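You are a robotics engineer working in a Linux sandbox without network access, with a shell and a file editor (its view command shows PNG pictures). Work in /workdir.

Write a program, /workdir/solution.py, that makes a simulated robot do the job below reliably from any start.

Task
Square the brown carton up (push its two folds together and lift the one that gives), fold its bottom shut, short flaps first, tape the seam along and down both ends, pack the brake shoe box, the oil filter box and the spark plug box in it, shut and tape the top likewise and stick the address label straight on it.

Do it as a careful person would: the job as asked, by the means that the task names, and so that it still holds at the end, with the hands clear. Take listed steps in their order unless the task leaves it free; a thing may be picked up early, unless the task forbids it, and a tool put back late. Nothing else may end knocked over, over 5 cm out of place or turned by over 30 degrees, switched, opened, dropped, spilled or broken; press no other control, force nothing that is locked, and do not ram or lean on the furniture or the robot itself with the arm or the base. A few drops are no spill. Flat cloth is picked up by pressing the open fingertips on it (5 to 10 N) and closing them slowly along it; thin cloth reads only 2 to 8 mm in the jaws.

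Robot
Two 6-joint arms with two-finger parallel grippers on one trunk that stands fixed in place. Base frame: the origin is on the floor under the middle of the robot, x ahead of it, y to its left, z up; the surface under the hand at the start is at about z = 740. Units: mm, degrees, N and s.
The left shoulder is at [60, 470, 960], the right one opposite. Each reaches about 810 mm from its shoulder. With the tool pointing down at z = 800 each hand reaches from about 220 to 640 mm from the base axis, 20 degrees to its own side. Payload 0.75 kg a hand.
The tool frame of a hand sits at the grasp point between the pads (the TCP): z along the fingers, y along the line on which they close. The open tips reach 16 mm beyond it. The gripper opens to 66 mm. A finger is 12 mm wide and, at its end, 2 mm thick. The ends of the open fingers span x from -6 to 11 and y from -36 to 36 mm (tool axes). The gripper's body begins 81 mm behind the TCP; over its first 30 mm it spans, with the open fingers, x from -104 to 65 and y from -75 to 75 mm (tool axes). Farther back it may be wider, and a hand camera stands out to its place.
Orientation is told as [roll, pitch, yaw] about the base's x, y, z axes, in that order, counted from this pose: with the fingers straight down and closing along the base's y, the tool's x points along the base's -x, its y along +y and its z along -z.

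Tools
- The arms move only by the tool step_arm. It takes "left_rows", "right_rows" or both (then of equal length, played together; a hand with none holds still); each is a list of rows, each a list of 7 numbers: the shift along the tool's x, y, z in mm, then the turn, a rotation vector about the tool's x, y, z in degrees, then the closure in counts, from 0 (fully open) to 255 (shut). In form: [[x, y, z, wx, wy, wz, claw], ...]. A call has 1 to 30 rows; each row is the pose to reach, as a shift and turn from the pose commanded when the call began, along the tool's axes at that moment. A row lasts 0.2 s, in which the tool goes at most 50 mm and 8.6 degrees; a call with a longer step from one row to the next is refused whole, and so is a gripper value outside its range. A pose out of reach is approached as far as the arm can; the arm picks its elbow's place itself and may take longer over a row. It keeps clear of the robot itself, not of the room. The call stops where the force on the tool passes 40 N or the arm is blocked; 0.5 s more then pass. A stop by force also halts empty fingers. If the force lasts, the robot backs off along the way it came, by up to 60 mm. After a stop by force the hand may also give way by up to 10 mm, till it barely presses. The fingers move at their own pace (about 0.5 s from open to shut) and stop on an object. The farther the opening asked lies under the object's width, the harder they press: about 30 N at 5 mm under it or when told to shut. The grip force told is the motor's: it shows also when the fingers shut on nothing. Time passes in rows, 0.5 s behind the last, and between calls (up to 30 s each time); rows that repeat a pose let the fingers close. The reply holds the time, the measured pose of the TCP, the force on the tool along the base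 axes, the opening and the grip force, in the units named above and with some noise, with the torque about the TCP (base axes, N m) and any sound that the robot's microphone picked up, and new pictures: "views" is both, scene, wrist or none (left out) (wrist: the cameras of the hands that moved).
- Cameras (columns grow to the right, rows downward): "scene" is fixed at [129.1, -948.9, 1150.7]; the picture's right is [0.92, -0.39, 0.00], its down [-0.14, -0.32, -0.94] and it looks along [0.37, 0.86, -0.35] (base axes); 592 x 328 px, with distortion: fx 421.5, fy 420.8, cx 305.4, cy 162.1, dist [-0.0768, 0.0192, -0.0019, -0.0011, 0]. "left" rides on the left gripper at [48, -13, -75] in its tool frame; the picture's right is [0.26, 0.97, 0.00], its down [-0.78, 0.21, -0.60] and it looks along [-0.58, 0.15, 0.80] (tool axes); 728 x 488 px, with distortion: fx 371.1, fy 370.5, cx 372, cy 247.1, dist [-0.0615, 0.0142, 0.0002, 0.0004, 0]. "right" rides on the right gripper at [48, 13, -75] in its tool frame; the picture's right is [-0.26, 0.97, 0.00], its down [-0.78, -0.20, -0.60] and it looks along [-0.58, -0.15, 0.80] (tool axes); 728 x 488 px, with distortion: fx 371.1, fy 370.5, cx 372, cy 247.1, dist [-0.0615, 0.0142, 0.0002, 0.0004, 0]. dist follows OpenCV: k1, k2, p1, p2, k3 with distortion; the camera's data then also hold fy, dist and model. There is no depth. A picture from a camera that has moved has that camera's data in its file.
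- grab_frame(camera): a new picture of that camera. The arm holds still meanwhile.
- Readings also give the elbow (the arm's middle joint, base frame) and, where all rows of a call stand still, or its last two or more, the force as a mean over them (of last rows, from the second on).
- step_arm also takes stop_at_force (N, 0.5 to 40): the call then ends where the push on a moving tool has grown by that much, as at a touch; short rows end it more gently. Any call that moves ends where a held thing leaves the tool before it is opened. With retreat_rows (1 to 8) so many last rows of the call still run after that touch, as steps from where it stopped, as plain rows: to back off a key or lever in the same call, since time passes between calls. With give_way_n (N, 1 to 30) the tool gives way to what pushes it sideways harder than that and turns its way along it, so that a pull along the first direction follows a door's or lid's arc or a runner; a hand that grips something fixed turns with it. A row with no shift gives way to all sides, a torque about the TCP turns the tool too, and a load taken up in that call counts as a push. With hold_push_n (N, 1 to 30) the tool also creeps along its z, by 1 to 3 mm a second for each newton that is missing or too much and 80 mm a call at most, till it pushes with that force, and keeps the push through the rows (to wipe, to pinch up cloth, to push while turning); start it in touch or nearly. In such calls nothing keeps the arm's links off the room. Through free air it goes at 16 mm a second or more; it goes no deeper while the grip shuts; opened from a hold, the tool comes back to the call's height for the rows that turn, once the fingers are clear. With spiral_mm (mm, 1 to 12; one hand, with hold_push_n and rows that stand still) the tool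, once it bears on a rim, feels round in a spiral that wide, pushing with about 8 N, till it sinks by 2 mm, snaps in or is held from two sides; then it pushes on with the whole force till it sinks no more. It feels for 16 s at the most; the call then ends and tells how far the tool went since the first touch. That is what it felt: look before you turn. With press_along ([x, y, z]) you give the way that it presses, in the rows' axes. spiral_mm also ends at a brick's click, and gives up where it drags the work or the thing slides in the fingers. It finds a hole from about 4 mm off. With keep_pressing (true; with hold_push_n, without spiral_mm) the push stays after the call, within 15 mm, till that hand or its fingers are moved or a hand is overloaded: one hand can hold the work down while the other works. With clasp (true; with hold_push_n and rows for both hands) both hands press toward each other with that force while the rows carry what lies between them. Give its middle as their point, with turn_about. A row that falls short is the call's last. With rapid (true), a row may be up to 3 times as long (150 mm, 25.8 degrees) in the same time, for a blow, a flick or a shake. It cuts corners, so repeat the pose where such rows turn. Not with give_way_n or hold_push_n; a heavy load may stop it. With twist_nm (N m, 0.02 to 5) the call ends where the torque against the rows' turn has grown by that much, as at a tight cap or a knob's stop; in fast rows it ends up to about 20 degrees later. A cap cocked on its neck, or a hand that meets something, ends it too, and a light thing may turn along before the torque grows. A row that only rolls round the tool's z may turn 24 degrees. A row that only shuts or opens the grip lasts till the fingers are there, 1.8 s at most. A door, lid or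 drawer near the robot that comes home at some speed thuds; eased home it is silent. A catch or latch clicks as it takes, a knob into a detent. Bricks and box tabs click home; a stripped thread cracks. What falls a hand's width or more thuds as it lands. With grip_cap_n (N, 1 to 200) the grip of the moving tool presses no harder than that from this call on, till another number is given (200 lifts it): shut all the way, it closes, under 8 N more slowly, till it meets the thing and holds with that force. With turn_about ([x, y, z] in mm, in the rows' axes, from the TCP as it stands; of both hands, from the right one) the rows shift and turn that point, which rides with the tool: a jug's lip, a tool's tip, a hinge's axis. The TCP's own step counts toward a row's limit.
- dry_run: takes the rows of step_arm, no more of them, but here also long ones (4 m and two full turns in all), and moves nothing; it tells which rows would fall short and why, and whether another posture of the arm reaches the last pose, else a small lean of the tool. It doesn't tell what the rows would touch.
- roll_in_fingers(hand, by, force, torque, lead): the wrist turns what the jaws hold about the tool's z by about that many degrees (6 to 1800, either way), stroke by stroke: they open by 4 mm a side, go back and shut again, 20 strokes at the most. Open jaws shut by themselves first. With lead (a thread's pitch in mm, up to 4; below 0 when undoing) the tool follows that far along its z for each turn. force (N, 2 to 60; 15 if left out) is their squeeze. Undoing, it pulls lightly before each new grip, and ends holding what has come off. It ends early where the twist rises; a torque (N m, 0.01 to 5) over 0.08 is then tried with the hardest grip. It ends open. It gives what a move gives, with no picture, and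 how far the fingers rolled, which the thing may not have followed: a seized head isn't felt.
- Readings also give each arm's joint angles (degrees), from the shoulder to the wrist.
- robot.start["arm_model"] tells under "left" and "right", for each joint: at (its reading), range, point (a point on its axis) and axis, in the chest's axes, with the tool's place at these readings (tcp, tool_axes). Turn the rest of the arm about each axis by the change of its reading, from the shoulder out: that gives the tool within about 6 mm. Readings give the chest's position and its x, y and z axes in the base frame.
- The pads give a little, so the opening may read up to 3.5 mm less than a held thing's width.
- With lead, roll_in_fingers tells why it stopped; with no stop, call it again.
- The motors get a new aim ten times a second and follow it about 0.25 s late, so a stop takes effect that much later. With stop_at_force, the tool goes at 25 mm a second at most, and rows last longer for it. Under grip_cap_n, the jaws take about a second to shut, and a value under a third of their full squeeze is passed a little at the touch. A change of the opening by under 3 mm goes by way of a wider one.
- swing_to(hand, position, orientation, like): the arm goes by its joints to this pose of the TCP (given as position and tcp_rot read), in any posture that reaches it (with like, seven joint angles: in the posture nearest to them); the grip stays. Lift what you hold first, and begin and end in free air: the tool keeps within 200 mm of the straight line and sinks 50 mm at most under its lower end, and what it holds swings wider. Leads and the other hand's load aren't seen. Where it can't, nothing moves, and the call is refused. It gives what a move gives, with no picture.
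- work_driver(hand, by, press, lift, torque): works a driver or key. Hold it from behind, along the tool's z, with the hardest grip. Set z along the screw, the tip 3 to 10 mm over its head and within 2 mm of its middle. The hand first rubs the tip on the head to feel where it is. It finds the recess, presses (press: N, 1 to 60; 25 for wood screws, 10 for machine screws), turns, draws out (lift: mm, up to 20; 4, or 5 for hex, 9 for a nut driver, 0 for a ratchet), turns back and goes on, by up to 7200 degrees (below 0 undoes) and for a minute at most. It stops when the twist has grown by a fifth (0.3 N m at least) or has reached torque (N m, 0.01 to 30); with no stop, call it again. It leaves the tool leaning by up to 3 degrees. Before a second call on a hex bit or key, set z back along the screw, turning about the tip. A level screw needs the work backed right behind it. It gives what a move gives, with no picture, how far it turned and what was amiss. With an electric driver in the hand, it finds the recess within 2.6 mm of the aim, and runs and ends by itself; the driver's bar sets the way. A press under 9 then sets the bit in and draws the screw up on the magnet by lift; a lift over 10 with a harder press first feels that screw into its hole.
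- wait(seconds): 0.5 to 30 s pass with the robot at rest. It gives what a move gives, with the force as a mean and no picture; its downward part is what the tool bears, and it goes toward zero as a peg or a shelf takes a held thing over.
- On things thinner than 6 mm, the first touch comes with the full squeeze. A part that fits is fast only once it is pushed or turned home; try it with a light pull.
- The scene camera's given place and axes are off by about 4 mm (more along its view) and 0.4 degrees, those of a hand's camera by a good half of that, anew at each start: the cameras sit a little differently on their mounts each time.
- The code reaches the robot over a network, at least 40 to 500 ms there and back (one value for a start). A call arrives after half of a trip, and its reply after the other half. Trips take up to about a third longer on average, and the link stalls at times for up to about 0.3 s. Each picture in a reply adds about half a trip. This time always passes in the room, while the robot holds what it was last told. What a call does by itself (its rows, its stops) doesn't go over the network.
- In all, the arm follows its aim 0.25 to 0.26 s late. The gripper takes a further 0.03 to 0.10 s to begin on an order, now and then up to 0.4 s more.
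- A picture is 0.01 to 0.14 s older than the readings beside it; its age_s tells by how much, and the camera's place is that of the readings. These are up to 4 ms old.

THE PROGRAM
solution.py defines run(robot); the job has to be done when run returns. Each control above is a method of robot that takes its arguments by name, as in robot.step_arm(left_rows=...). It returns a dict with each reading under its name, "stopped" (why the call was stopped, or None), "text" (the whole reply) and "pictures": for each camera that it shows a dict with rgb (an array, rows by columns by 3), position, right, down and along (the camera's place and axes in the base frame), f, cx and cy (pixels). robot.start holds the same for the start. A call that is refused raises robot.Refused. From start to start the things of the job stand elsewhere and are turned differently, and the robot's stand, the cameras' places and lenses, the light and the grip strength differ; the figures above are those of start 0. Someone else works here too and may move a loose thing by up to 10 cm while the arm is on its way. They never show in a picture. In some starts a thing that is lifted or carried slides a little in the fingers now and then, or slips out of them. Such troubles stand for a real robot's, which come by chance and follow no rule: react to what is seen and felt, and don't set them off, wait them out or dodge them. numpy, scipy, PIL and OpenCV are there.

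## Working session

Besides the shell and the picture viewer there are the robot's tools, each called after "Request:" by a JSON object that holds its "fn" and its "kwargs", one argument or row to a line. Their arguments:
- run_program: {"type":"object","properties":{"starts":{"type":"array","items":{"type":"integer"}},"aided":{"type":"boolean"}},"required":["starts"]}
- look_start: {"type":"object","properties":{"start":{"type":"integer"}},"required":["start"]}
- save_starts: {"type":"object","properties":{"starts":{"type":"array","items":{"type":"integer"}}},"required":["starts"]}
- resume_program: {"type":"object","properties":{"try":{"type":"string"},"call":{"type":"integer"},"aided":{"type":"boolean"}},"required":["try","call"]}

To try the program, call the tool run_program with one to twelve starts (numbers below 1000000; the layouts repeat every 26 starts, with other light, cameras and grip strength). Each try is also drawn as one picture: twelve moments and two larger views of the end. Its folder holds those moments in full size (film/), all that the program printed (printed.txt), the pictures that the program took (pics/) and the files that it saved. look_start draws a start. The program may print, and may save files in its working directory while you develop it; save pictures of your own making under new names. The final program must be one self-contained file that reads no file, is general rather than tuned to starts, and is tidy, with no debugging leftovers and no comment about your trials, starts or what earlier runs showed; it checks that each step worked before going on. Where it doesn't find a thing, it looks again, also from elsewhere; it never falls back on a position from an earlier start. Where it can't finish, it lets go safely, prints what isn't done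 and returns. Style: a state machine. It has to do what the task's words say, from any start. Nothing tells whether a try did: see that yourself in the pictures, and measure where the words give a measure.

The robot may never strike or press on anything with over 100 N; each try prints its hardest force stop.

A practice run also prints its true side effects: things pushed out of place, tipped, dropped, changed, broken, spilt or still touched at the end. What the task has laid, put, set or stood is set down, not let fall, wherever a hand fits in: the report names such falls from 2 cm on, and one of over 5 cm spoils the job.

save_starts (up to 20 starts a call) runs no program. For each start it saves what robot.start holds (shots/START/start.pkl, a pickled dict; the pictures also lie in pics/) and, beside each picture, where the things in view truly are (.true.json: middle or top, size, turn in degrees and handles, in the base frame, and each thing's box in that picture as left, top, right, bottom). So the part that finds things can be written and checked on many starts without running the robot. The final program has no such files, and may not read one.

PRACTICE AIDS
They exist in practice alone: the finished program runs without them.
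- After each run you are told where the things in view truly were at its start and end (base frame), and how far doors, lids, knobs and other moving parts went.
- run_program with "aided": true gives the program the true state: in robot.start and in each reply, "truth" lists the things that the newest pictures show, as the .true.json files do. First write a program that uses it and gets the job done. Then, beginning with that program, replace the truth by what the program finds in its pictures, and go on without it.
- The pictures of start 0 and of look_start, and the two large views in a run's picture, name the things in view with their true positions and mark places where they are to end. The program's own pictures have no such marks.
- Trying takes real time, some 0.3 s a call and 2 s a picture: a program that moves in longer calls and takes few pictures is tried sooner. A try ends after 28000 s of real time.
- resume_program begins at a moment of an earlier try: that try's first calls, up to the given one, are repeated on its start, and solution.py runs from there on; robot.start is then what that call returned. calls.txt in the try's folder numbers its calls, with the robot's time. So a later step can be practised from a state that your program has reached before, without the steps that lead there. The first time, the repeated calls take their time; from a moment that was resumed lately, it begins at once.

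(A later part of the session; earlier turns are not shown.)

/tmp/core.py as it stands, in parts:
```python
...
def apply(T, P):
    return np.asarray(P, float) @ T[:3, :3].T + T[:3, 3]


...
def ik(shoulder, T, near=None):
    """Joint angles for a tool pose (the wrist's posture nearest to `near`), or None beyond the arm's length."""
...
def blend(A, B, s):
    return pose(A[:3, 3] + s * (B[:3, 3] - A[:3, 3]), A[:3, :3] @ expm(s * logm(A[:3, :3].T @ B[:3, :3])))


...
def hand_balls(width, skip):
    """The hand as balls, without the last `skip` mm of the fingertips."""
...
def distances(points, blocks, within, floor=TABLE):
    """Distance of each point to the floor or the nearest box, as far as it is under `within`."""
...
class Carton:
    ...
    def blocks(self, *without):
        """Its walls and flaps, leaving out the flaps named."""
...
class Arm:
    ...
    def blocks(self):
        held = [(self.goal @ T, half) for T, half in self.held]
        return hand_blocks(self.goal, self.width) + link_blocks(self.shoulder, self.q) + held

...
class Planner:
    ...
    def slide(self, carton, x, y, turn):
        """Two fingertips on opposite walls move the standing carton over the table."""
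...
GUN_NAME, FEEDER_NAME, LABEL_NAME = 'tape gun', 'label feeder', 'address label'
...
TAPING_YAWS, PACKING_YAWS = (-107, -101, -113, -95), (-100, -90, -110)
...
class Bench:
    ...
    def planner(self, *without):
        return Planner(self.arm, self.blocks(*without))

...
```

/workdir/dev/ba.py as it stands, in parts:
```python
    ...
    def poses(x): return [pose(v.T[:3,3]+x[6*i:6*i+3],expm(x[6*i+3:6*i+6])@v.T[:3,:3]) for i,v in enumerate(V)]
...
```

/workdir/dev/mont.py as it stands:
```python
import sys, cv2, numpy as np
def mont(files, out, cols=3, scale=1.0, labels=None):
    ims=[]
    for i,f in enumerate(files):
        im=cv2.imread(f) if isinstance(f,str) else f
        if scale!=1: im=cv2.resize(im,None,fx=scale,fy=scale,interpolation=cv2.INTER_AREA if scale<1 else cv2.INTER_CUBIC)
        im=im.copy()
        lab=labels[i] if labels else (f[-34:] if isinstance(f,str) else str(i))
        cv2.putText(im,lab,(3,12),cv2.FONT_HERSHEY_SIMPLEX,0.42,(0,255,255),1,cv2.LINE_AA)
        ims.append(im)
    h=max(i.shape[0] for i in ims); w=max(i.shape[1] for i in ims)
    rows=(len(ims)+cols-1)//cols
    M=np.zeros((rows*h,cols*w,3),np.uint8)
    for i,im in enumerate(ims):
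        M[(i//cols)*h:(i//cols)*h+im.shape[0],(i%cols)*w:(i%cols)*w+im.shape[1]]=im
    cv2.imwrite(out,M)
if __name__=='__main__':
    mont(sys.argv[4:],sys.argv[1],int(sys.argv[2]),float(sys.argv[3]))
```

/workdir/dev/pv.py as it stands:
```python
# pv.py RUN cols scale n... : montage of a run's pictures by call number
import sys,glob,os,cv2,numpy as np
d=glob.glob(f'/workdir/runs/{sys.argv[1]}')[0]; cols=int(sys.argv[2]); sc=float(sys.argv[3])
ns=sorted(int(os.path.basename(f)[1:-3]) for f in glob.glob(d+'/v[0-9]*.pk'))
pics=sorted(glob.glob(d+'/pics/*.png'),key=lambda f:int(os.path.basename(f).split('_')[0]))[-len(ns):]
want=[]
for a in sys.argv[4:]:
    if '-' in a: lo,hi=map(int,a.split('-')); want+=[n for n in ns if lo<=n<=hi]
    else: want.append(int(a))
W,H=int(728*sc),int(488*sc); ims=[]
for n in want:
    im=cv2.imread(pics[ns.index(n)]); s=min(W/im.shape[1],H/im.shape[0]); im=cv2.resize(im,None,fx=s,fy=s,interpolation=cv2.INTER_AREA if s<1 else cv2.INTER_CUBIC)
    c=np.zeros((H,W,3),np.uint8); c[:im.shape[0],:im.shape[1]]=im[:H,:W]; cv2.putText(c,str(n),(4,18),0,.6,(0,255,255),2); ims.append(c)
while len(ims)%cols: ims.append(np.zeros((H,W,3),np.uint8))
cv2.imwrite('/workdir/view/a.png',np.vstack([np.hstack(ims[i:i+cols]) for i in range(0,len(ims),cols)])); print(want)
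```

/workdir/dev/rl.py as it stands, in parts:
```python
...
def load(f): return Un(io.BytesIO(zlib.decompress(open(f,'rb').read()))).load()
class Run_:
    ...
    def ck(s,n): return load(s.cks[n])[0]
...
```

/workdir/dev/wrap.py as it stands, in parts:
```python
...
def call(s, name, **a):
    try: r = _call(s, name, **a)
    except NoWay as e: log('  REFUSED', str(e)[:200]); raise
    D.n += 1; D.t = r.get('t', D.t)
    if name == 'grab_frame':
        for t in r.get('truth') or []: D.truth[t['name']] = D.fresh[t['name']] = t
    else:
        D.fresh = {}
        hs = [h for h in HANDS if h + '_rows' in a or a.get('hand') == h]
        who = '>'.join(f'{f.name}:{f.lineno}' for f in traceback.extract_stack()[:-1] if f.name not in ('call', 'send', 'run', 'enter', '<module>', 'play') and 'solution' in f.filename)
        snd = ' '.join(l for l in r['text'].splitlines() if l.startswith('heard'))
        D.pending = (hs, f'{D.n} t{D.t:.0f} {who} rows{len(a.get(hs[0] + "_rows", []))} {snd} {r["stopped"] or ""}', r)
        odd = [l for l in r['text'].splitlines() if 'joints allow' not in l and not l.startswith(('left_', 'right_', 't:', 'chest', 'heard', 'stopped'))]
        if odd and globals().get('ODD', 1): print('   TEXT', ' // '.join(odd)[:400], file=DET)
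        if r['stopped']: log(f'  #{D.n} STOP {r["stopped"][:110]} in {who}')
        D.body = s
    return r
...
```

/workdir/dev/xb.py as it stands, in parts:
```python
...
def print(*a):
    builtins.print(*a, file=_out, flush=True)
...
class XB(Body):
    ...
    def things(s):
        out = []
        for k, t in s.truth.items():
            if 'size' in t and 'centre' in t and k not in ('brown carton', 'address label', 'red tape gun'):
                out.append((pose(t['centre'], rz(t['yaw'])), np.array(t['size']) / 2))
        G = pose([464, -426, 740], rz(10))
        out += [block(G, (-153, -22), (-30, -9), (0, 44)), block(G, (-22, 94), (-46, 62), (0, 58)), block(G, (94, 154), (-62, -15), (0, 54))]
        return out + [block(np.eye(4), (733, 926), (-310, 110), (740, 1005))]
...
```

```bash
cd /workdir/runs; sed -n '/#474 t1421/,/#499/p' 062_start65/det.txt | sed 's/<lambda>:2654>//; s/>call2:2594//' | cut -c1-260; echo; sed -n '/#289 t848/,/#325/p' 062_start69/det.txt | sed 's/<lambda>:2654>//; s/>call2:2594//' | cut -c1-260
```

```text
#474 t1421 cpu201 == turn
475 t1456 turn:2350>slide_to:1935>approach:1830>begin:1781>travel:717 rows12   | l at[330. 115. 802.] lag[-0.6  1.  -0.1] p[0. 0. 0.] F[-3.  3.  4.] w0.0
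476 t1460 turn:2350>slide_to:1935>approach:1830>begin:1781>travel:717 rows18   | r at[ 345. -151.  802.] lag[-1.  -0.4  0.3] p[0. 0. 0.] F[-6. -1.  4.] w0.0
478 t1464 turn:2350>slide_to:1937>move:665 rows7   | l at[333. 101. 801.] lag[ 0.6  5.2 -1.3] p[ 0.4 -4.5  0. ] F[-8. 14.  6.] w0.0 | r at[ 345. -137.  802.] lag[ 1.  -3.9  0. ] p[-0.4  4.5 -0. ] F[ -6. -13.   5.] w0.0
479 t1469 turn:2350>slide_to:1938>move:665 rows24   | l at[299. -65. 800.] lag[ 0.3  4.2 -1.9] p[ 3.3 -3.1  0. ] F[-9. 14.  6.] w0.0 | r at[ 462. -233.  802.] lag[ 0.2 -1.8 -0.1] p[-3.3  3.1 -0. ] F[-5. -5.  4.] w0.0
480 t1472 turn:2350>slide_to:1940>move:665 rows6   | l at[286. -57. 801.] lag[ 0.4  0.  -0.4] p[0. 0. 0.] F[ 5. -5. -5.] w0.0 | r at[ 473. -244.  802.] lag[-1.7 -0.6 -0.2] p[0. 0. 0.] F[-9. -1.  3.] w0.0
481 t1478 turn:2350>slide_to:1935>approach:1830>begin:1781>travel:717 rows26   | l at[448. -78. 802.] lag[0.4 1.1 0.4] p[0. 0. 0.] F[-10.  11.   2.] w0.0
482 t1485 turn:2350>slide_to:1935>approach:1830>begin:1781>travel:717 rows28   | r at[ 311. -222.  802.] lag[-1.3 -0.9 -0.2] p[0. 0. 0.] F[-3. -2.  5.] w0.0
484 t1488 turn:2350>slide_to:1937>move:665 rows8   | l at[438. -92. 800.] lag[ 3.2 -0.  -1.4] p[-3.2 -3.2 -0. ] F[ 9. -1.  1.] w0.0 | r at[ 322. -209.  801.] lag[-3.  -0.8 -0.8] p[3.2 3.2 0. ] F[-8. -6.  5.] w0.0
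485 t1494 turn:2350>slide_to:1938>move:665 rows23   | l at[376. -64. 796.] lag[ 7.8  7.2 -5.5] p[ 0.5 -4.5 -0. ] F[ 8. -1. -1.] w0.0 | r at[ 389. -229.  801.] lag[-2.9 -0.6 -0.8] p[-0.5  4.5  0. ] F[-7. -7.  6.] w0.0
486 t1499 turn:2350>slide_to:1938>move:665 rows22   | l at[319. -94. 796.] lag[-2.3  2.5 -5.3] p[ 3.2 -3.2 -0. ] F[-6. 10.  3.] w0.0 | r at[ 439. -206.  801.] lag[ 0.4 -1.5 -0.7] p[-3.2  3.2  0. ] F[-4. -5.  1.] w0.0
487 t1502 turn:2350>slide_to:1940>move:665 rows6   | l at[309. -83. 802.] lag[ 0.6  0.5 -0.2] p[0. 0. 0.] F[ 4. -8. -4.] w0.0 | r at[ 449. -217.  801.] lag[-2.1 -0.1 -0.6] p[0. 0. 0.] F[-9. -2.  2.] w0.0
488 t1509 turn:2350>slide_to:1935>approach:1830>begin:1781>travel:717 rows27   | l at[475. -55. 803.] lag[1.  0.5 1.3] p[0. 0. 0.] F[-10.   9.   2.] w0.0
489 t1513 turn:2350>slide_to:1935>approach:1830>begin:1781>travel:717 rows16   | r at[ 371. -195.  893.] lag[ 1.6  0.2 -0.1] p[0. 0. 0.] F[ 6. -0. -4.] w0.0
490 t1517 turn:2350>slide_to:1935>approach:1830>begin:1781>travel:717 rows16   | r at[ 287. -243.  803.] lag[1.  1.  0.8] p[0. 0. 0.] F[3. 1. 4.] w0.0
492 t1520 turn:2350>slide_to:1937>move:665 rows7   | l at[468. -66. 811.] lag[6.9 2.4 9.5] p[-3.1 -3.3 -0. ] F[16. -5.  0.] w0.0 | r at[ 300. -231.  801.] lag[ 1.2 -0.4 -0.6] p[3.1 3.3 0. ] F[-2. -2.  2.] w0.0
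493 t1524 turn:2350>slide_to:1938>move:665 rows12   | l at[445. -58. 806.] lag[11.   2.3  5. ] p[-1.1 -4.4 -0. ] F[17. -9.  0.] w0.0 | r at[ 360. -277.  801.] lag[-6.3  2.5 -1. ] p[1.1 4.4 0. ] F[-7. -3.  2.] w0.0
494 t1526 turn:2350>slide_to:1940>move:665 rows9   | l at[433. -48. 801.] lag[-5.3 -5.7 -0.7] p[0. 0. 0.] F[-0. -4. -6.] w0.0 | r at[ 363. -296.  802.] lag[0.7 0.9 0.4] p[0. 0. 0.] F[ 5.  1. -5.] w0.0
495 t1530 turn:2350>slide_to:1941>glance:1808>views_of:1801>begin:1781>travel:717 rows11   | l at[336. -18. 952.] lag[-2.   0.  -0.5] p[0. 0. 0.] F[ 7. -8.  0.] w65.9
497 t1534 turn:2350>slide_to:1941>glance:1808>views_of:1801>begin:1781>travel:717 rows11   | r at[ 346. -325.  953.] lag[-1.6  0.2 -0.7] p[0. 0. 0.] F[-1.  1. -5.] w65.9
  #499 fit_carton r0.0 0.69 n396 moved [0.9 0.8] -2 (401,-169,-109) back[-2.2 -1.1 -0.7] front[-2.   0.7  0.3] rt 90/90 lt 90/90 bt 90/90 shear 89/89 ft 90/90

#289 t848 cpu135 == flip
290 t882 flip:2364>tip_over:1971>approach:1830>begin:1781>travel:717 rows21   | l at[371. -55. 993.] lag[-4.  -1.1 -3.1] p[0. 0. 0.] F[ 2. -2.  3.] w66.0
291 t887 flip:2364>tip_over:1971>approach:1830>begin:1781>travel:717 rows21   | l at[427. -23. 868.] lag[-1.  -0.2  1.3] p[0. 0. 0.] F[ 0. -2.  2.] w66.0
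292 t891 flip:2364>tip_over:1971>approach:1830>begin:1781>travel:717 rows17   | r at[ 312. -271.  988.] lag[-3.3 -1.6  2.4] p[0. 0. 0.] F[2. 0. 3.] w65.5
293 t896 flip:2364>tip_over:1971>approach:1830>begin:1781>travel:717 rows17   | r at[ 356. -287.  868.] lag[-0.2  0.5  0.7] p[0. 0. 0.] F[ 0. -1.  2.] w65.5
295 t899 flip:2364>tip_over:1973>move:665 rows11   | l at[424. -41. 866.] lag[ 2.5  2.9 -0.7] p[-1.8 -5.7  0. ] F[-5. 15.  3.] w66.0 | r at[ 362. -269.  866.] lag[-1.1 -2.3 -0.6] p[ 1.8  5.7 -0. ] F[-6. -8.  4.] w65.5
296 t905 flip:2364>tip_over:1974>move:665 rows23   | l at[309. -55. 924.] lag[ 2.5  2.  -3.2] p[ 1.  -5.9 -0.1] F[ 4.  2. -3.] w66.0 | r at[ 355. -284.  926.] lag[ 1.4 -2.5 -1. ] p[-1.   5.9  0.1] F[ 8. -8. -6.] w65.6
297 t910 flip:2364>tip_over:1974>move:665 rows23   | l at[311. -56. 866.] lag[ 4.8  3.4 -4.1] p[ 1.3 -5.9 -0.2] F[ 2.  5. -7.] w65.9 | r at[ 353. -283.  869.] lag[-1.1 -2.5 -0.8] p[-1.3  5.9  0.2] F[ 4. -8. -6.] w65.6
298 t916 flip:2364>tip_over:1974>move:665 rows23   | l at[308. -52. 832.] lag[ 2.   4.8 -4.1] p[ 1.5 -5.8 -0. ] F[ 0.  8. -6.] w66.0 | r at[ 354. -283.  836.] lag[-0.4 -1.3  0.1] p[-1.5  5.8  0. ] F[ 6. -7. -6.] w65.6
299 t921 flip:2364>tip_over:1976>move:665 rows20   | l at[300. -35. 794.] lag[-0.4  0.4 -0.8] p[0. 0. 0.] F[ 4. -6. -5.] w66.0 | r at[ 358. -303.  795.] lag[-2.   0.5  0.3] p[0. 0. 0.] F[-5.  2.  4.] w65.5
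300 t926 flip:2364>tip_over:1977>glance:1808>views_of:1801>begin:1781>travel:717 rows22   | l at[262.  -7. 937.] lag[ 0.6 -0.2 -0.5] p[0. 0. 0.] F[ 3. -5. -5.] w66.0
302 t934 flip:2364>tip_over:1977>glance:1808>views_of:1801>begin:1781>travel:717 rows29   | r at[ 281. -326.  955.] lag[-0.9 -0.5  1.4] p[0. 0. 0.] F[3. 0. 2.] w65.5
  #304 fit_carton r0.0 0.83 n368 moved [7.3 1.8] 0 (337,-168,102) back[ 3.   2.4 -0.7] front[2.6 4.1 0.3] rt 1/-0 lt -0/0 ft 0/2 shear 88/88 bt -0/-1
#304 t934 cpu165 == spread
305 t957 spread:2368>arrange:1912>slide_to:1935>approach:1830>begin:1781>travel:717 rows11   | l at[308. -37. 802.] lag[-1.   1.4 -0.1] p[0. 0. 0.] F[-4.  5.  4.] w0.0
306 t962 spread:2368>arrange:1912>slide_to:1935>approach:1830>begin:1781>travel:717 rows22   | r at[ 365. -298.  802.] lag[-1.1  0.1  0.3] p[0. 0. 0.] F[-4.  1.  3.] w0.0
308 t965 spread:2368>arrange:1912>slide_to:1937>move:665 rows7   | l at[313. -54. 801.] lag[-0.4  1.7 -0.9] p[ 1.1 -4.4 -0. ] F[-4. 10.  5.] w0.0 | r at[ 365. -282.  803.] lag[ 3.2 -2.1  1.2] p[-1.1  4.4  0. ] F[ 6. -7. -2.] w0.0
309 t971 spread:2368>arrange:1912>slide_to:1938>move:665 rows25   | l at[319. 103. 802.] lag[-0.7 -0.3 -0. ] p[-0.6 -4.5 -0. ] F[ 5. -0.  0.] w0.0 | r at[ 286. -131.  802.] lag[ 5.5 -8.2  0.7] p[0.6 4.5 0. ] F[ -7. -23.  14.] w0.0
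310 t973 spread:2368>arrange:1912>slide_to:1940>move:665 rows6   | l at[322. 120. 802.] lag[-0.  -0.5 -0.1] p[0. 0. 0.] F[ 3. -4. -6.] w0.0 | r at[ 277. -140.  802.] lag[-0.6  0.2  0.4] p[0. 0. 0.] F[ 4.  2. -5.] w0.0
311 t979 spread:2368>arrange:1912>slide_to:1941>glance:1808>views_of:1801>begin:1781>travel:717 rows21   | l at[247. 145. 952.] lag[-1.6  0.2 -1.5] p[0. 0. 0.] F[ 4. -4. -2.] w66.0
313 t984 spread:2368>arrange:1912>slide_to:1941>glance:1808>views_of:1801>begin:1781>travel:717 rows16   | r at[ 246. -165.  952.] lag[-2.5 -0.6 -1.7] p[0. 0. 0.] F[-0. -1. -6.] w66.0
  #315 fit_carton r0.0 0.88 n410 moved [ 2.3 -1.4] -1 (302,-11,79) back[ 2.4  1.2 -0.7] front[2.1 1.  0.3] lt -0/0 rt -0/-0 shear 88/88 ft -3/1 bt -0/-1
316 t994 spread:2370>approach:1830>begin:1781>travel:717 rows22   | l at[242.  -8. 949.] lag[ 0.3  1.2 -1.4] p[0. 0. 0.] F[-3.  7.  0.] w0.0
317 t997 spread:2370>approach:1830>begin:1781>travel:717 rows11   | r at[359. -15. 949.] lag[-3.2 -0.9 -1.2] p[0. 0. 0.] F[-7. -6.  0.] w0.0
319 t1005 spread:2371>move:665 rows30   | l at[173.   2. 863.] lag[ 2.6 -2.6  3. ] p[-1.3  0.2 -4.8] F[-1.  2.  6.] w0.0 | r at[426. -22. 860.] lag[-7.4  5.4  0.2] p[ 1.3 -0.2 -4.8] F[-8. -4.  7.] w0.0
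320 t1009 spread:2372>move:665 rows17   | l at[209.  -3. 969.] lag[-1.9  0.4 -1. ] p[0. 0. 0.] F[ 4. -7. -0.] w0.0 | r at[393. -21. 968.] lag[ 0.1 -1.1 -1.9] p[0. 0. 0.] F[ 0. -0. -4.] w0.0
321 t1015 spread:2374>glance:1808>views_of:1801>begin:1781>travel:717 rows20   | l at[234. 142. 948.] lag[-0.4  0.6 -1.1] p[0. 0. 0.] F[ 1. -4. -1.] w65.7
323 t1019 spread:2374>glance:1808>views_of:1801>begin:1781>travel:717 rows11   | r at[ 240. -164.  952.] lag[-0.1 -0.4 -0.1] p[0. 0. 0.] F[ 4.  5. -0.] w66.0
  #325 fit_carton r0.0 0.81 n339 moved [ 1.6 -1.8] -2 (304,-13,77) back[3.9 0.4 0.3] front[ 2.9 -0.7  0.3] lt 1/0 rt -4/-0 ft -41/-39 shear 87/88 bt -32/-38
```

```bash
cd /workdir/dev; cat > t_tmp.py <<'E'
from rl import *
for s,rg in ((65,(470,500)),(69,(280,330))):
    R=Run_(f'062_start{s}')
    for n in R.ns:
        if rg[0]<n<rg[1]:
            m=load(f'{R.d}/v{n:03d}.pk'); t=m['truth']
            print(s,n,m['camera'],[(a[:9],np.round(t[a]['centre']).tolist(),t[a].get('yaw')) for a in t if 'feeder' in a or 'label' in a], m['carton'].T[:2,3].round(), round(m['carton'].yaw))
E
python3 t_tmp.py
```

```text
65 471 left [('address l', [474.0, 61.0, 815.0], -94.0), ('label fee', [500.0, 59.0, 777.0], -94.0)] [336. -14.] 94
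65 473 right [('address l', [474.0, 61.0, 815.0], -94.0), ('label fee', [500.0, 59.0, 777.0], -94.0)] [336. -14.] 94
65 474 scene [('address l', [474.0, 61.0, 815.0], -94.0), ('label fee', [500.0, 59.0, 777.0], -94.0)] [336. -14.] 94
65 477 scene [('address l', [474.0, 61.0, 815.0], -94.0), ('label fee', [500.0, 59.0, 777.0], -94.0)] [338. -18.] 93
65 483 scene [('address l', [474.0, 61.0, 815.0], -94.0), ('label fee', [500.0, 59.0, 777.0], -94.0)] [ 380. -150.] 135
65 491 scene [('address l', [297.0, 69.0, 740.0], -93.0), ('label fee', [411.0, 65.0, 795.0], -93.0)] [ 380. -150.] -135
65 496 left [('address l', [295.0, 69.0, 740.0], -94.0), ('label fee', [399.0, 78.0, 795.0], -99.0)] [ 400. -170.] -107
65 498 right [('address l', [295.0, 69.0, 740.0], -94.0), ('label fee', [399.0, 78.0, 795.0], -99.0)] [ 400. -170.] -107
65 499 scene [('address l', [295.0, 69.0, 740.0], -94.0), ('label fee', [399.0, 78.0, 795.0], -99.0)] [ 400. -170.] -107
69 284 right [('address l', [445.0, 70.0, 815.0], -90.0), ('label fee', [471.0, 70.0, 777.0], -90.0)] [ 388. -151.] 75
69 286 left [('address l', [445.0, 70.0, 815.0], -90.0), ('label fee', [471.0, 70.0, 777.0], -90.0)] [ 388. -151.] 75
69 288 right [('address l', [445.0, 70.0, 815.0], -90.0), ('label fee', [471.0, 70.0, 777.0], -90.0)] [ 388. -151.] 75
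69 289 scene [('address l', [445.0, 70.0, 815.0], -90.0), ('label fee', [471.0, 70.0, 777.0], -90.0)] [ 388. -151.] 75
69 294 scene [('address l', [445.0, 70.0, 815.0], -90.0), ('label fee', [471.0, 70.0, 777.0], -90.0)] [ 392. -156.] 75
69 301 left [('address l', [445.0, 70.0, 815.0], -90.0)] [ 330. -170.] 102
69 303 right [('address l', [445.0, 70.0, 815.0], -90.0), ('label fee', [471.0, 70.0, 777.0], -90.0)] [ 330. -170.] 102
69 304 scene [('address l', [445.0, 70.0, 815.0], -90.0), ('label fee', [471.0, 70.0, 777.0], -90.0)] [ 330. -170.] 102
69 307 scene [('address l', [445.0, 70.0, 815.0], -90.0)] [ 337. -168.] 102
69 312 left [('address l', [454.0, 97.0, 816.0], -120.0)] [300. -10.] 80
69 314 right [('address l', [454.0, 97.0, 816.0], -120.0)] [300. -10.] 80
69 315 scene [('address l', [454.0, 97.0, 816.0], -120.0)] [300. -10.] 80
69 318 scene [('address l', [454.0, 97.0, 816.0], -120.0)] [302. -11.] 79
69 322 left [('address l', [454.0, 97.0, 816.0], -120.0), ('label fee', [469.0, 77.0, 777.0], -96.0)] [302. -11.] 79
69 324 right [('address l', [454.0, 97.0, 816.0], -120.0)] [302. -11.] 79
69 325 scene [('address l', [454.0, 97.0, 816.0], -120.0)] [302. -11.] 79
69 327 left [('address l', [454.0, 97.0, 816.0], -120.0), ('label fee', [469.0, 77.0, 777.0], -96.0)] [304. -13.] 77
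```

```bash
cd /workdir/dev; cat > t_tmp.py <<'E'
from rl import *
R=Run_('062_start65'); J=R.ck(474)
J.arm=J.body.arm
yaw=TAPING_YAWS[0]+180*('right' in J.taped_walls[J.end])
m=load(f'{R.d}/v483.pk'); k=m['carton']; print(k.T[:3,3],k.yaw, m['tool']['left'][0][:3,:3], {a:b.T[:2,3] for a,b in m['things'].items()})
for n in (477,483,491):
    m=load(f'{R.d}/v{n}.pk'); T=m['tool']['left'][0]; print(n,T[:3,3],np.round(T[:3,2],2),np.round(T[:3,0],2))
m=load(f'{R.d}/v483.pk')
J.arm['left'].q=ik(J.arm['left'].shoulder,m['tool']['left'][0],J.arm['left'].q) if 0 else J.arm['left'].q
P=J.planner(*J.packed)
plan=P.slide(k,380,-150,90)
fb=J.things[FEEDER_NAME].blocks()+J.things[LABEL_NAME].blocks()
run=plan['left']; B=hand_balls(0,0)
for i,(A,Bp) in enumerate(zip(run.poses,run.poses[1:])):
    print(i,A[:3,3].round(),np.round(A[:3,2],2),np.round(A[:3,0],2),[round((distances(apply(blend(A,Bp,s),B[:,:3]),fb,80,-1e9)-B[:,3]).min()) for s in (0,.2,.4,.6,.8)])
E
python3 t_tmp.py; python3 pv.py 062_start65 2 1 483 491
```

```text
[ 380.  -150.   792.3] 135.0 [[-0.8  0.6 -0. ]
 [ 0.5  0.6 -0.6]
 [-0.3 -0.5 -0.8]] {'label feeder': array([500.7,  59.2]), 'address label': array([500.7,  59.2]), 'leaflet': array([ 611., -210.]), 'tape gun': array([ 422.5, -566.5])}
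477 [329.8 129.2 807.1] [ 0.2 -0.8 -0.5] [-0.7 -0.5  0.6]
483 [450.9 -70.7 814.3] [-0.1 -0.6 -0.8] [-0.8  0.5 -0.3]
491 [475.9 -50.8 816.9] [ 0.  -0.5 -0.9] [-0.6  0.7 -0.4]
0 [451. -71. 814.] [-0.1 -0.6 -0.8] [-0.8  0.5 -0.3] [11, 10, 9, 8, 8]
1 [438. -84. 815.] [-0.1 -0.6 -0.8] [-0.6  0.6 -0.5] [8, 8, 8, 8, 8]
2 [438. -84. 815.] [-0.1 -0.6 -0.8] [-0.6  0.6 -0.5] [8, 8, 9, 10, 12]
3 [424. -73. 814.] [-0.1 -0.6 -0.8] [-0.8  0.5 -0.3] [8, 4, 3, 4, 6]
4 [405. -66. 815.] [ 0.1 -0.6 -0.8] [-0.8  0.4 -0.5] [7, 5, 4, 7, 11]
5 [387. -62. 814.] [ 0.1 -0.6 -0.8] [-0.9  0.2 -0.3] [13, 9, 0, 2, 15]
6 [369. -59. 811.] [ 0.1 -0.8 -0.6] [-1.  -0.3  0.1] [23, -1, -10, -18, -2]
7 [349. -61. 807.] [ 0.2 -0.8 -0.5] [-0.4 -0.5  0.7] [20, 22, 24, 25, 25]
8 [333. -70. 807.] [ 0.2 -0.8 -0.5] [-0.4 -0.5  0.7] [26, 28, 29, 32, 34]
9 [320. -81. 807.] [ 0.2 -0.8 -0.5] [-0.4 -0.5  0.7] [36, 36, 36, 36, 36]
10 [320. -81. 807.] [ 0.2 -0.8 -0.5] [-0.4 -0.5  0.7] [36, 37, 37, 38, 39]
[483, 491]
```

View /workdir/view/a.png

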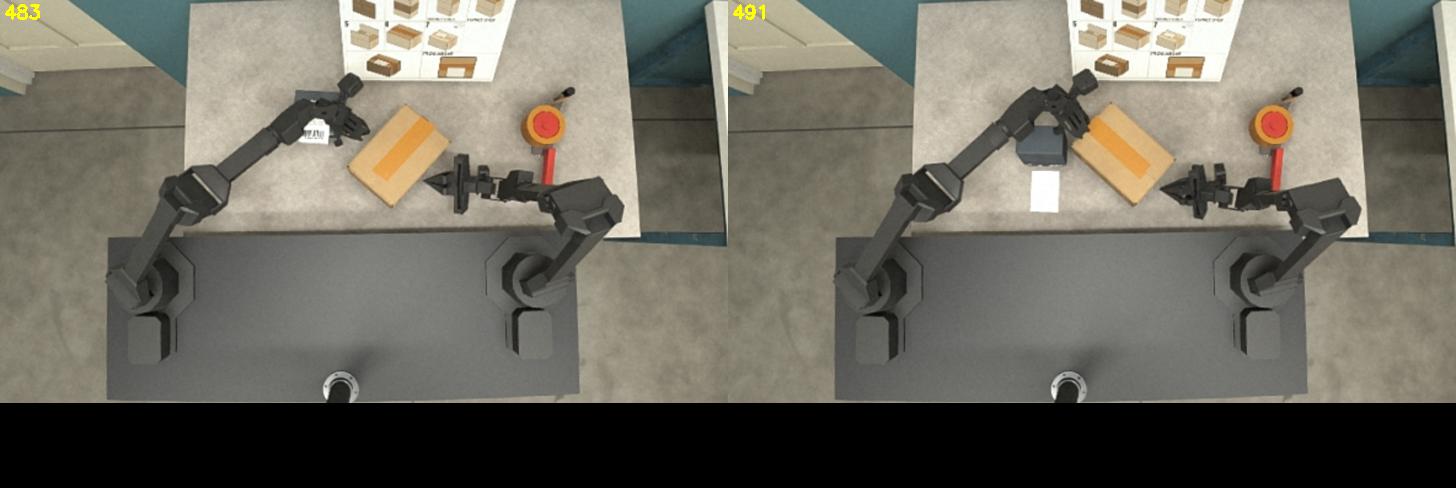

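```bash
cd /workdir/runs; f() { sed -n "/$2/,/$3/p" 062_start$1/det.txt | sed 's/<lambda>:2654>//; s/>call2:2594//; s/approach:1830>begin:1781>//; s/glance:1808>views_of:1801>begin:1781>//' | cut -c1-$4; }; f 71 '#93 t254' '#121 t' 330 | grep -v travel; echo; f 71 '^41[89] ' '#441 t' 250; echo; grep -m3 -B2 -A1 TEXT 062_start54/det.txt | cut -c1-500
```

```text
#93 t254 cpu51 == fold_short
98 t284 fold_short:2247>arrange:1912>slide_to:1937>move:665 rows7   | l at[368.  26. 876.] lag[-0.8  0.4 -0.1] p[-1.9 -4.1 -0. ] F[-6. 12.  3.] w0.0 | r at[ 371. -206.  875.] lag[ 3.1 -3.3 -1.2] p[1.9 4.1 0. ] F[-2. -7.  4.] w0.0
99 t286 fold_short:2247>arrange:1912>slide_to:1938>move:665 rows7   | l at[417.  22. 876.] lag[-6.7  0.1 -0.3] p[-2.7 -3.6 -0. ] F[-10.  12.   3.] w0.0 | r at[ 379. -208.  875.] lag[ 2.9 -6.  -1.3] p[2.7 3.6 0. ] F[-6. -7.  2.] w0.0
100 t288 fold_short:2247>arrange:1912>slide_to:1940>move:665 rows6   | l at[433.  36. 877.] lag[-1.8 -0.3  0.4] p[0. 0. 0.] F[-10.   6.   2.] w0.0 | r at[ 365. -215.  876.] lag[-0.2  1.3 -0.1] p[0. 0. 0.] F[ 4.  2. -6.] w0.0
  #105 fit_carton r0.0 0.88 n487 moved [-1.1 -1.1] 2 (399,-91,-99) back[ 1.8 -3.1  0.8] front[ 1.9 -2.   0.8] rb -1/-0 lb 0/0 fb 0/0 bb 0/0 shear 72/73
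   TEXT stops so far: 1, the hardest at 40 N
  #109 STOP stopped in row 24 (right hand): the force on the tool passed its limit at 40 N (the readings are from after th in fold_short:2250>move:665
  #109 TROUBLE stopped in row 24 (right hand): the force on the tool passed its limit at 40 N (the readings are from after the stop); the commanded pose is now the measured one fold_short:2250>play:669>move:665>send:692
109 t314 fold_short:2250>move:665 rows25  stopped in row 24 (right hand): the force on the tool passed its limit at 40 N (the readings are from after the stop); the commanded pose is now the measured one | l at[438.   3. 923.] lag[0. 0. 0.] p[0. 0. 0.] F[-11.  10.   0.] w65.9 | r at[ 402. -188.  925.] lag[0. 0. 0.] p[0. 0. 0.] F
   TEXT stops so far: 1, the hardest at 40 N
110 t314 recover:2508>let_go:2487>move:665 rows1   | l at[439.   4. 928.] lag[1.3 0.4 4.8] p[0. 0. 0.] F[-3.  4. -3.] w65.8 | r at[ 402. -189.  929.] lag[ 0.1 -1.3  4.2] p[0. 0. 0.] F[-2. -1. -1.] w65.5
   TEXT stops so far: 1, the hardest at 40 N
111 t316 recover:2508>let_go:2491>grip:695>move:665 rows4   | l at[439.   4. 928.] lag[1.5 0.4 5.2] p[0. 0. 0.] F[ 3. -0. -2.] w65.8
   TEXT stops so far: 1, the hardest at 40 N
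112 t318 recover:2508>let_go:2492>move:665 rows9   | l at[440.   9. 996.] lag[-0.1 -2.7 10.5] p[0. 0. 0.] F[-12.  11.  -5.] w66.0
   TEXT stops so far: 1, the hardest at 40 N
113 t320 recover:2508>let_go:2491>grip:695>move:665 rows4   | r at[ 403. -188.  931.] lag[ 1.  -0.6  6.6] p[0. 0. 0.] F[-1. -0. -0.] w65.5
   TEXT stops so far: 1, the hardest at 40 N
114 t322 recover:2508>let_go:2492>move:665 rows9   | r at[ 400. -190.  997.] lag[ 1.9 -1.6  7.4] p[0. 0. 0.] F[ 1.  0. -5.] w65.6
   TEXT stops so far: 1, the hardest at 40 N
   TEXT stops so far: 1, the hardest at 40 N
   TEXT stops so far: 1, the hardest at 40 N
   TEXT stops so far: 1, the hardest at 40 N
  #121 fit_carton r0.0 0.74 n596 moved [31.4 10.4] 3 (430,-81,-96) back[ 2.5 -3.1  0.8] front[ 2.1 -3.4  0.8] lb 16/32 rb -2/38 fb -2/-1 shear 83/83 bb -5/-6
#121 t329 cpu68 == fold_short

418 t1099 tape:2316>move:665 rows5   | l at[400. 109. 816.] lag[ 2.1  5.6 -1.6] p[0. 0. 0.] F[-6.  6.  6.] w0.0
   TEXT stops so far: 1, the hardest at 40 N
419 t1100 tape:2317>roll:2299>move:665 rows4   | l at[391. 100. 816.] lag[-7.1 -4.  -1.6] p[-1.7 -5.8 -1.8] F[-4.  7.  4.] w0.0 | r at[ 335. -119.  854.] lag[ 4.6  4.7 15.6] p[1.7 5.8 0. ] F[1. 0. 2.] w21.7
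  #420 hold [-67.1   0.3   0.1  96.5  -6.6] 0.18 n54 [  0.9 -28.    3.3]
   TEXT stops so far: 1, the hardest at 40 N
421 t1105 tape:2319>roll:2299>move:665 rows17   | l at[391.  99. 816.] lag[-6.8 -4.5 -1.5] p[-1.7 -5.8 -1.8] F[-3.  5.  4.] w0.0 | r at[ 336. -119.  804.] lag[ 5.8  6.4 11.5] p[1.7 5.8 0. ] F[ 0. -3.  3.] w21.6
   TEXT stops so far: 1, the hardest at 40 N
422 t1110 tape:2320>roll:2299>move:665 rows19   | l at[391.  99. 817.] lag[-6.9 -4.8 -0.7] p[-0.8 -2.9 -0.9] F[-1.  2.  4.] w0.0 | r at[ 332. -120.  801.] lag[2.1 5.1 8.8] p[0.8 2.9 0. ] F[ 0. -1. -7.] w21.8
   TEXT stops so far: 1, the hardest at 40 N
423 t1114 tape:2320>roll:2299>move:665 rows18   | l at[391.  99. 817.] lag[-6.5 -4.8 -0.7] p[-0.8 -2.9 -0.9] F[-1.  2.  4.] w0.0 | r at[ 331. -131.  798.] lag[3.2 0.2 5.2] p[0.8 2.9 0. ] F[-2. -8. -7.] w21.7
   TEXT stops so far: 1, the hardest at 40 N
424 t1115 tape:2321>move:665 rows2   | l at[396. 102. 816.] lag[-2.3 -1.1 -1.5] p[0. 0. 0.] F[-0. -0. -2.] w0.0 | r at[ 332. -132.  798.] lag[ 3.5 -0.9  4.9] p[0. 0. 0.] F[-1. -5. -5.] w21.7
   TEXT stops so far: 1, the hardest at 40 N
425 t1121 tape:2322>roll:2299>move:665 rows29   | r at[ 306. -198.  926.] lag[-2.7 -0.9  1.6] p[0. 0. 0.] F[ 0.  2. -9.] w21.8
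   TEXT stops so far: 1, the hardest at 40 N
  #426 TROUBLE there is no way to lay the tape gun down tape:2324>lay_gun:2084>need:1738
426 t1123 tape:2323>move:665 rows5   | l at[405. 128. 817.] lag[0.3 1.2 0.3] p[0. 0. 0.] F[ 5. -2. -7.] w0.0
   TEXT stops so far: 1, the hardest at 40 N
427 t1124 recover:2508>let_go:2487>move:665 rows1   | l at[405. 128. 817.] lag[-0.1  1.3  0.1] p[0. 0. 0.] F[ 4. -3. -6.] w0.0 | r at[ 306. -198.  927.] lag[-2.6 -0.7  2.5] p[0. 0. 0.] F[ 1.  2. -9.] w21.8
   TEXT stops so far: 1, the hardest at 40 N
428 t1126 recover:2508>let_go:2492>move:665 rows8   | l at[397. 142. 872.] lag[-0.4 -0.  -0.4] p[0. 0. 0.] F[ 5. -3. -6.] w0.0
   TEXT stops so far: 1, the hardest at 40 N
429 t1128 recover:2508>let_go:2492>move:665 rows9   | r at[ 303. -211.  988.] lag[-0.9 -4.2  1.6] p[0. 0. 0.] F[ -4.  -2. -11.] w21.8
  #430 hold [-65.5   0.3  -0.6  94.8  -7.7] 0.15 n42 [  0.4 -20.1  22.6]
   TEXT stops so far: 1, the hardest at 40 N
431 t1130 recover:2508>let_go:2487>move:665 rows1   | l at[396. 143. 872.] lag[-1.   0.8 -0.4] p[0. 0. 0.] F[ 4. -3. -5.] w0.0 | r at[ 308. -218.  990.] lag[-0.8 -4.3  2. ] p[0. 0. 0.] F[ -4.  -1. -10.] w21.8
   TEXT stops so far: 1, the hardest at 40 N
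432 t1132 recover:2508>let_go:2492>move:665 rows8   | l at[389. 159. 926.] lag[-1.   0.7 -1.2] p[0. 0. 0.] F[-1.  0. -5.] w0.0
   TEXT stops so far: 1, the hardest at 40 N
433 t1135 recover:2508>let_go:2492>move:665 rows9   | r at[ 298. -227. 1050.] lag[-5.1 -4.3  0.7] p[0. 0. 0.] F[ -4.  -2. -13.] w21.8
  #434 hold [-64.1   0.3  -1.2  95.5  -8.4] 0.16 n45 [  0.1 -21.1  21.9]
   TEXT stops so far: 1, the hardest at 40 N
435 t1137 recover:2508>let_go:2487>move:665 rows1   | l at[390. 158. 927.] lag[0.3 0.5 0.3] p[0. 0. 0.] F[-1. -2. -4.] w0.0 | r at[ 296. -229. 1051.] lag[-4.5 -4.2  1.6] p[0. 0. 0.] F[ -4.  -1. -11.] w21.8
   TEXT stops so far: 1, the hardest at 40 N
436 t1139 recover:2508>let_go:2492>move:665 rows8   | l at[380. 172. 980.] lag[-2.2 -1.1 -1.9] p[0. 0. 0.] F[ 0. -0. -5.] w0.0
   TEXT stops so far: 1, the hardest at 40 N
437 t1141 recover:2508>let_go:2492>move:665 rows9   | r at[ 291. -238. 1112.] lag[-4.  -3.1  0.9] p[0. 0. 0.] F[ -4.  -1. -14.] w21.8
  #438 hold [-60.4   0.3  -2.1  96.6  -9.5] 0.15 n43 [ -0.1 -23.5  23. ]
#438 t1141 cpu208 == check_tape
   TEXT stops so far: 1, the hardest at 40 N
439 t1147 check_tape:2330>travel:717 rows18   | l at[290.  67. 986.] lag[ 0.1  1.3 -0.7] p[0. 0. 0.] F[-4.  5.  0.] w65.6
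  #441 fit_carton r0.0 0.94 n367 moved [ -3.4 -11.6] -2 (362,-17,71) back[ 1.8 -1.9  0.3] front[ 2.1 -2.   0.3] ft 53/53 rt 90/88 bt 53/53 lt 90/88 shear 89/89
  #441 fit_carton r0.0 0.86 n324 moved [ -3.4 -11.6] -2 (362,-17,71) back[ 1.8 -1.9  0.3] front[ 2.1 -2.1  0.3] ft 90/53 rt 90/88 bt 90/53 lt 90/88 shear 89/89
  #441 fit_carton r0.0 0.74 n294 moved [ -3.5 -11.5] -3 (362,-17,71) back[ 1.7 -1.8  0.3] front[ 2.  -2.   0.3] ft 11/53 rt 90/88 bt 10/53 lt 90/88 shear 89/89
#441 t1147 cpu210 == fold_long

101 t267 <lambda>:2654>square:2172>move:665>call2:2594 rows5   | l at[303. -16. 742.] lag[0.4 1.6 0.6] p[0. 0. 0.] F[-4.  7.  7.] w0.0 | r at[ 325. -416.  742.] lag[-0.7  0.   0.7] p[0. 0. 0.] F[-0. -2.  8.] w21.8
102 t269 <lambda>:2654>square:2174>feel_table:2114>move:665>call2:2594 rows4   | l at[303. -17. 741.] lag[1.  0.7 3.9] p[0. 0. 0.] F[-5. 12. 11.] w0.0 | r at[ 326. -416.  741.] lag[-0.2 -0.   4.5] p[0. 0. 0.] F[-7. -4. 27.] w22.7
   TEXT left hand out of reach, approached as far as the arm can: row 11 (row 11: the arm would meet the robot's body; short by 6.0 mm and 1.0 degrees)
  #103 TROUBLE a pose was out of reach square:2175>play:669>move:665>send:692
--
171 t431 <lambda>:2654>square:2172>move:665>call2:2594 rows5   | l at[300.   6. 741.] lag[0.1 2.4 0.5] p[0. 0. 0.] F[-3.  8.  6.] w0.0 | r at[ 319. -394.  742.] lag[-2.1 -0.1  0.5] p[0. 0. 0.] F[-5. -4. 11.] w22.1
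172 t433 <lambda>:2654>square:2174>feel_table:2114>move:665>call2:2594 rows4   | l at[301.   5. 741.] lag[0.5 1.3 3.6] p[0. 0. 0.] F[-6. 13. 13.] w0.0 | r at[ 319. -394.  741.] lag[-1.8 -0.3  4.4] p[0. 0. 0.] F[-7. -5. 30.] w22.1
   TEXT left hand out of reach, approached as far as the arm can: row 10 (row 10: the arm would meet the robot's body; short by 5.0 mm and 0.0 degrees)
  #173 TROUBLE a pose was out of reach square:2175>play:669>move:665>send:692
--
202 t513 <lambda>:2654>square:2172>move:665>call2:2594 rows5   | l at[300. -16. 742.] lag[-0.1  1.6  0.9] p[0. 0. 0.] F[-3.  5.  4.] w0.0 | r at[ 318. -416.  742.] lag[ 0.2 -0.3  0.7] p[0. 0. 0.] F[ 1. -2.  9.] w22.4
203 t514 <lambda>:2654>square:2174>feel_table:2114>move:665>call2:2594 rows4   | l at[301. -17. 742.] lag[0.2 0.9 4.1] p[0. 0. 0.] F[-4. 12. 12.] w0.0 | r at[ 318. -416.  741.] lag[ 0.9 -0.2  4.6] p[0. 0. 0.] F[-5. -6. 27.] w23.0
   TEXT left hand out of reach, approached as far as the arm can: row 10 (row 10: the arm would meet the robot's body; short by 6.0 mm and 1.0 degrees)
  #204 TROUBLE a pose was out of reach square:2175>play:669>move:665>send:692
```

```bash
cd /workdir/dev; sed -i "s/'heard', 'stopped'))/'heard', 'stopped', 'stops so far'))/" wrap.py; cat > f.sh <<'E'
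#!/bin/bash
# f.sh run from to width
sed -n "/$2/,/$3/p" /workdir/runs/$1/det.txt | grep -v 'stops so far' | sed -E 's/<lambda>:[0-9]+>//; s/>call2:[0-9]+//; s/approach:[0-9]+>begin:[0-9]+>//; s/glance:[0-9]+>views_of:[0-9]+>begin:[0-9]+>//; s/>move:[0-9]+//; s/\.\]/]/g; s/\. / /g; s/  +/ /g; s/p\[0 0 0\] //g' | cut -c1-${4:-250}
E
chmod +x f.sh; ./f.sh 062_start71 '#387 t' '^417 ' 200; grep -E 'fit_carton' ../runs/062_start71/out.txt | head -4 | cut -c1-200; python3 pv.py 062_start71 3 0.7 396 403 406 409 413 420
```

```text
#387 t1038 cpu195 == tape
388 t1041 tape:2301>take_gun:2049>close_in:1877>begin:1781>travel:717 rows10 | r at[ 352 -452 826] lag[-0.9 1.5 1.2] F[ 6 1 -3] w66.0
 #389 sight tape [ 430 -413][-0.1 -3.6 0.7] 
390 t1043 tape:2301>take_gun:2050 rows5 | r at[ 355 -454 791] lag[1.4 0.2 1.2] F[1 1 3] w54.0
391 t1044 tape:2301>take_gun:2051>settle:746 rows1 | r at[ 354 -454 789] lag[ 0.3 -0 -0.2] F[ 2 -0 3] w54.0
392 t1046 tape:2301>take_gun:2052 rows6 | r at[ 352 -453 754] lag[-0.9 0.7 -0.1] F[2 1 2] w54.0
393 t1047 tape:2301>take_gun:2053>grip:695 rows4 | r at[ 352 -454 753] lag[-1.4 0.5 -1.2] F[ 2 -0 6] w21.7
394 t1053 tape:2301>take_gun:2058 rows27 | r at[ 411 -437 1001] lag[-2.9 -2.5 -6.4] F[ 1 -0 -8] w21.7
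 #395 hold [-89.7 0 18.2 86.5 -1.6] 0.19 n61 [ 8.1 -4.1 7.8]
396 t1055 tape:2301>take_gun:2063 rows1 | r at[ 488 -457 798] lag[-6.4 -4.9 -6.1] F[ 1 0 -9] w21.7
397 t1061 tape:2302>carry_gun:2078 rows25 | r at[377 44 878] lag[ -4 -3.5 -11.1] F[ 2 -0 0] w21.7
398 t1062 tape:2302>carry_gun:2079>settle:746 rows1 | r at[383 48 888] lag[ 1.7 0.8 -1.5] F[ 0 0 -7] w21.7
399 t1062 tape:2302>carry_gun:2079>settle:746 rows1 | r at[378 48 888] lag[-3.4 1 -1.3] F[-1 2 -9] w21.7
400 t1063 tape:2302>carry_gun:2079>settle:746 rows1 | r at[381 49 892] lag[-0.1 1.8 2.4] F[ 6 4 -4] w21.7
 #401 hold [-88.3 0 18 88 -2.8] 0.16 n51 [ 8 -9.3 3.2]
402 t1065 tape:2303>roll:2299 rows1 | r at[382 49 894] lag[0.9 1.3 3.9] F[ 8 4 -4] w21.7
403 t1068 tape:2305>roll:2299 rows12 | r at[379 36 850] lag[ 2.5 2.4 11.1] p[ 0 0 -6] F[-1 -1 -4] w21.7
 #404 hold [-88.6 0.1 17.3 88.2 -1 ] 0.16 n57 [ 8 -9.6 3.9]
405 t1072 tape:2309>roll:2299 rows11 | r at[367 8 853] lag[-2.9 -0.3 -2 ] p[ 0 0 -8.5] F[ 6 6 -1] w21.7
 #406 hold [-81.2 0.2 9 93 -2.2] 0.14 n52 [ 7.3 -15.6 3.4]
407 t1075 tape:2309>roll:2299 rows9 | r at[356 -31 851] lag[-2.2 -1.3 -1.9] p[ 0 0 -8.5] F[ 5 4 -3] w21.7
 #408 hold [-77.5 0.2 6 94.5 -2.7] 0.13 n44 [ 6 -18.2 4.3]
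409 t1079 tape:2309>roll:2299 rows10 | r at[342 -68 850] lag[-4.3 0.4 -0.7] p[ 0 0 -8.5] F[ 5 3 -0] w21.7
 #410 hold [-73.7 0.2 3.1 95.9 -3.5] 0.17 n58 [ 5.5 -22.3 4.6]
411 t1083 tape:2309>roll:2299 rows10 | r at[ 331 -107 848] lag[-4 0.4 -1.3] p[ 0 0 -8.5] F[ 4 4 -2] w21.7
412 t1086 tape:2310>roll:2299 rows13 | r at[ 325 -135 861] lag[-0.9 3.1 4.3] F[ 6 3 -5] w21.7
 #413 hold [-71.7 0.3 2.3 96.5 -5.6] 0.17 n56 [ 3.8 -24.7 5.6]
414 t1090 tape:2312>roll:2299 rows11 | r at[ 334 -127 847] lag[4.5 1 7.9] F[-6 -4 -2] w21.7
415 t1092 tape:2313>lift_off:2103 rows3 | l at[394 82 849] lag[-0.9 -1.1 4.2] F[-5 4 6] w29.9
416 t1093 tape:2313>lift_off:2104 rows4 | l at[393 83 874] lag[-2 -0.2 -0.6] F[-1 0 -4] w30.0
417 t1097 tape:2315>begin:1781>travel:717 rows18 | l at[405 127 819] lag[0.6 0.1 2.3] F[ 2 -1 3] w0.0
  #63 fit_carton r0.0 0.94 n354 moved [ 7.3 -1.2] -1 (357,-91,-94) back[ 2.3 -1.  -0.3] lb 0/0 bb 0/0 shear 2/2 fb 0/0
  #81 fit_carton r0.0 0.95 n368 moved [  1.9 -15. ] -0 (364,-31,-94) back[ 1.6 -2.4  2.2] front[ 1.7 -1.5  2.1] bb 5/0 lb -1/0 rb 0/-0 shear 84/84 fb 1/0
  #93 fit_carton r0.0 0.29 n158 moved [-5.2 -0.6] 4 (395,-91,-103) back[29.2 -4.8  0.8] front[28.5 -6.4  0.8] lb 9/0 rb 0/-0 fb -1/0 shear 78/64 bb 12/0
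  #93 fit_carton r150 0.86 n445 moved [-31.7   1.4] 18 (368,-89,-89) back[ 2.5 -2.7  0.8] front[ 2.  -4.5  0.8] lb 0/0 rb 1/-0 fb -1/0 shear 65/64 bb -1/0Traceback (most recent call last):
  File "/workdir/dev/pv.py", line 12, in <module>
    im=cv2.imread(pics[ns.index(n)]); s=min(W/im.shape[1],H/im.shape[0]); im=cv2.resize(im,None,fx=s,fy=s,interpolation=cv2.INTER_AREA if s<1 else cv2.INTER_CUBIC)
                       ~~~~~~~~^^^
ValueError: 396 is not in list
```

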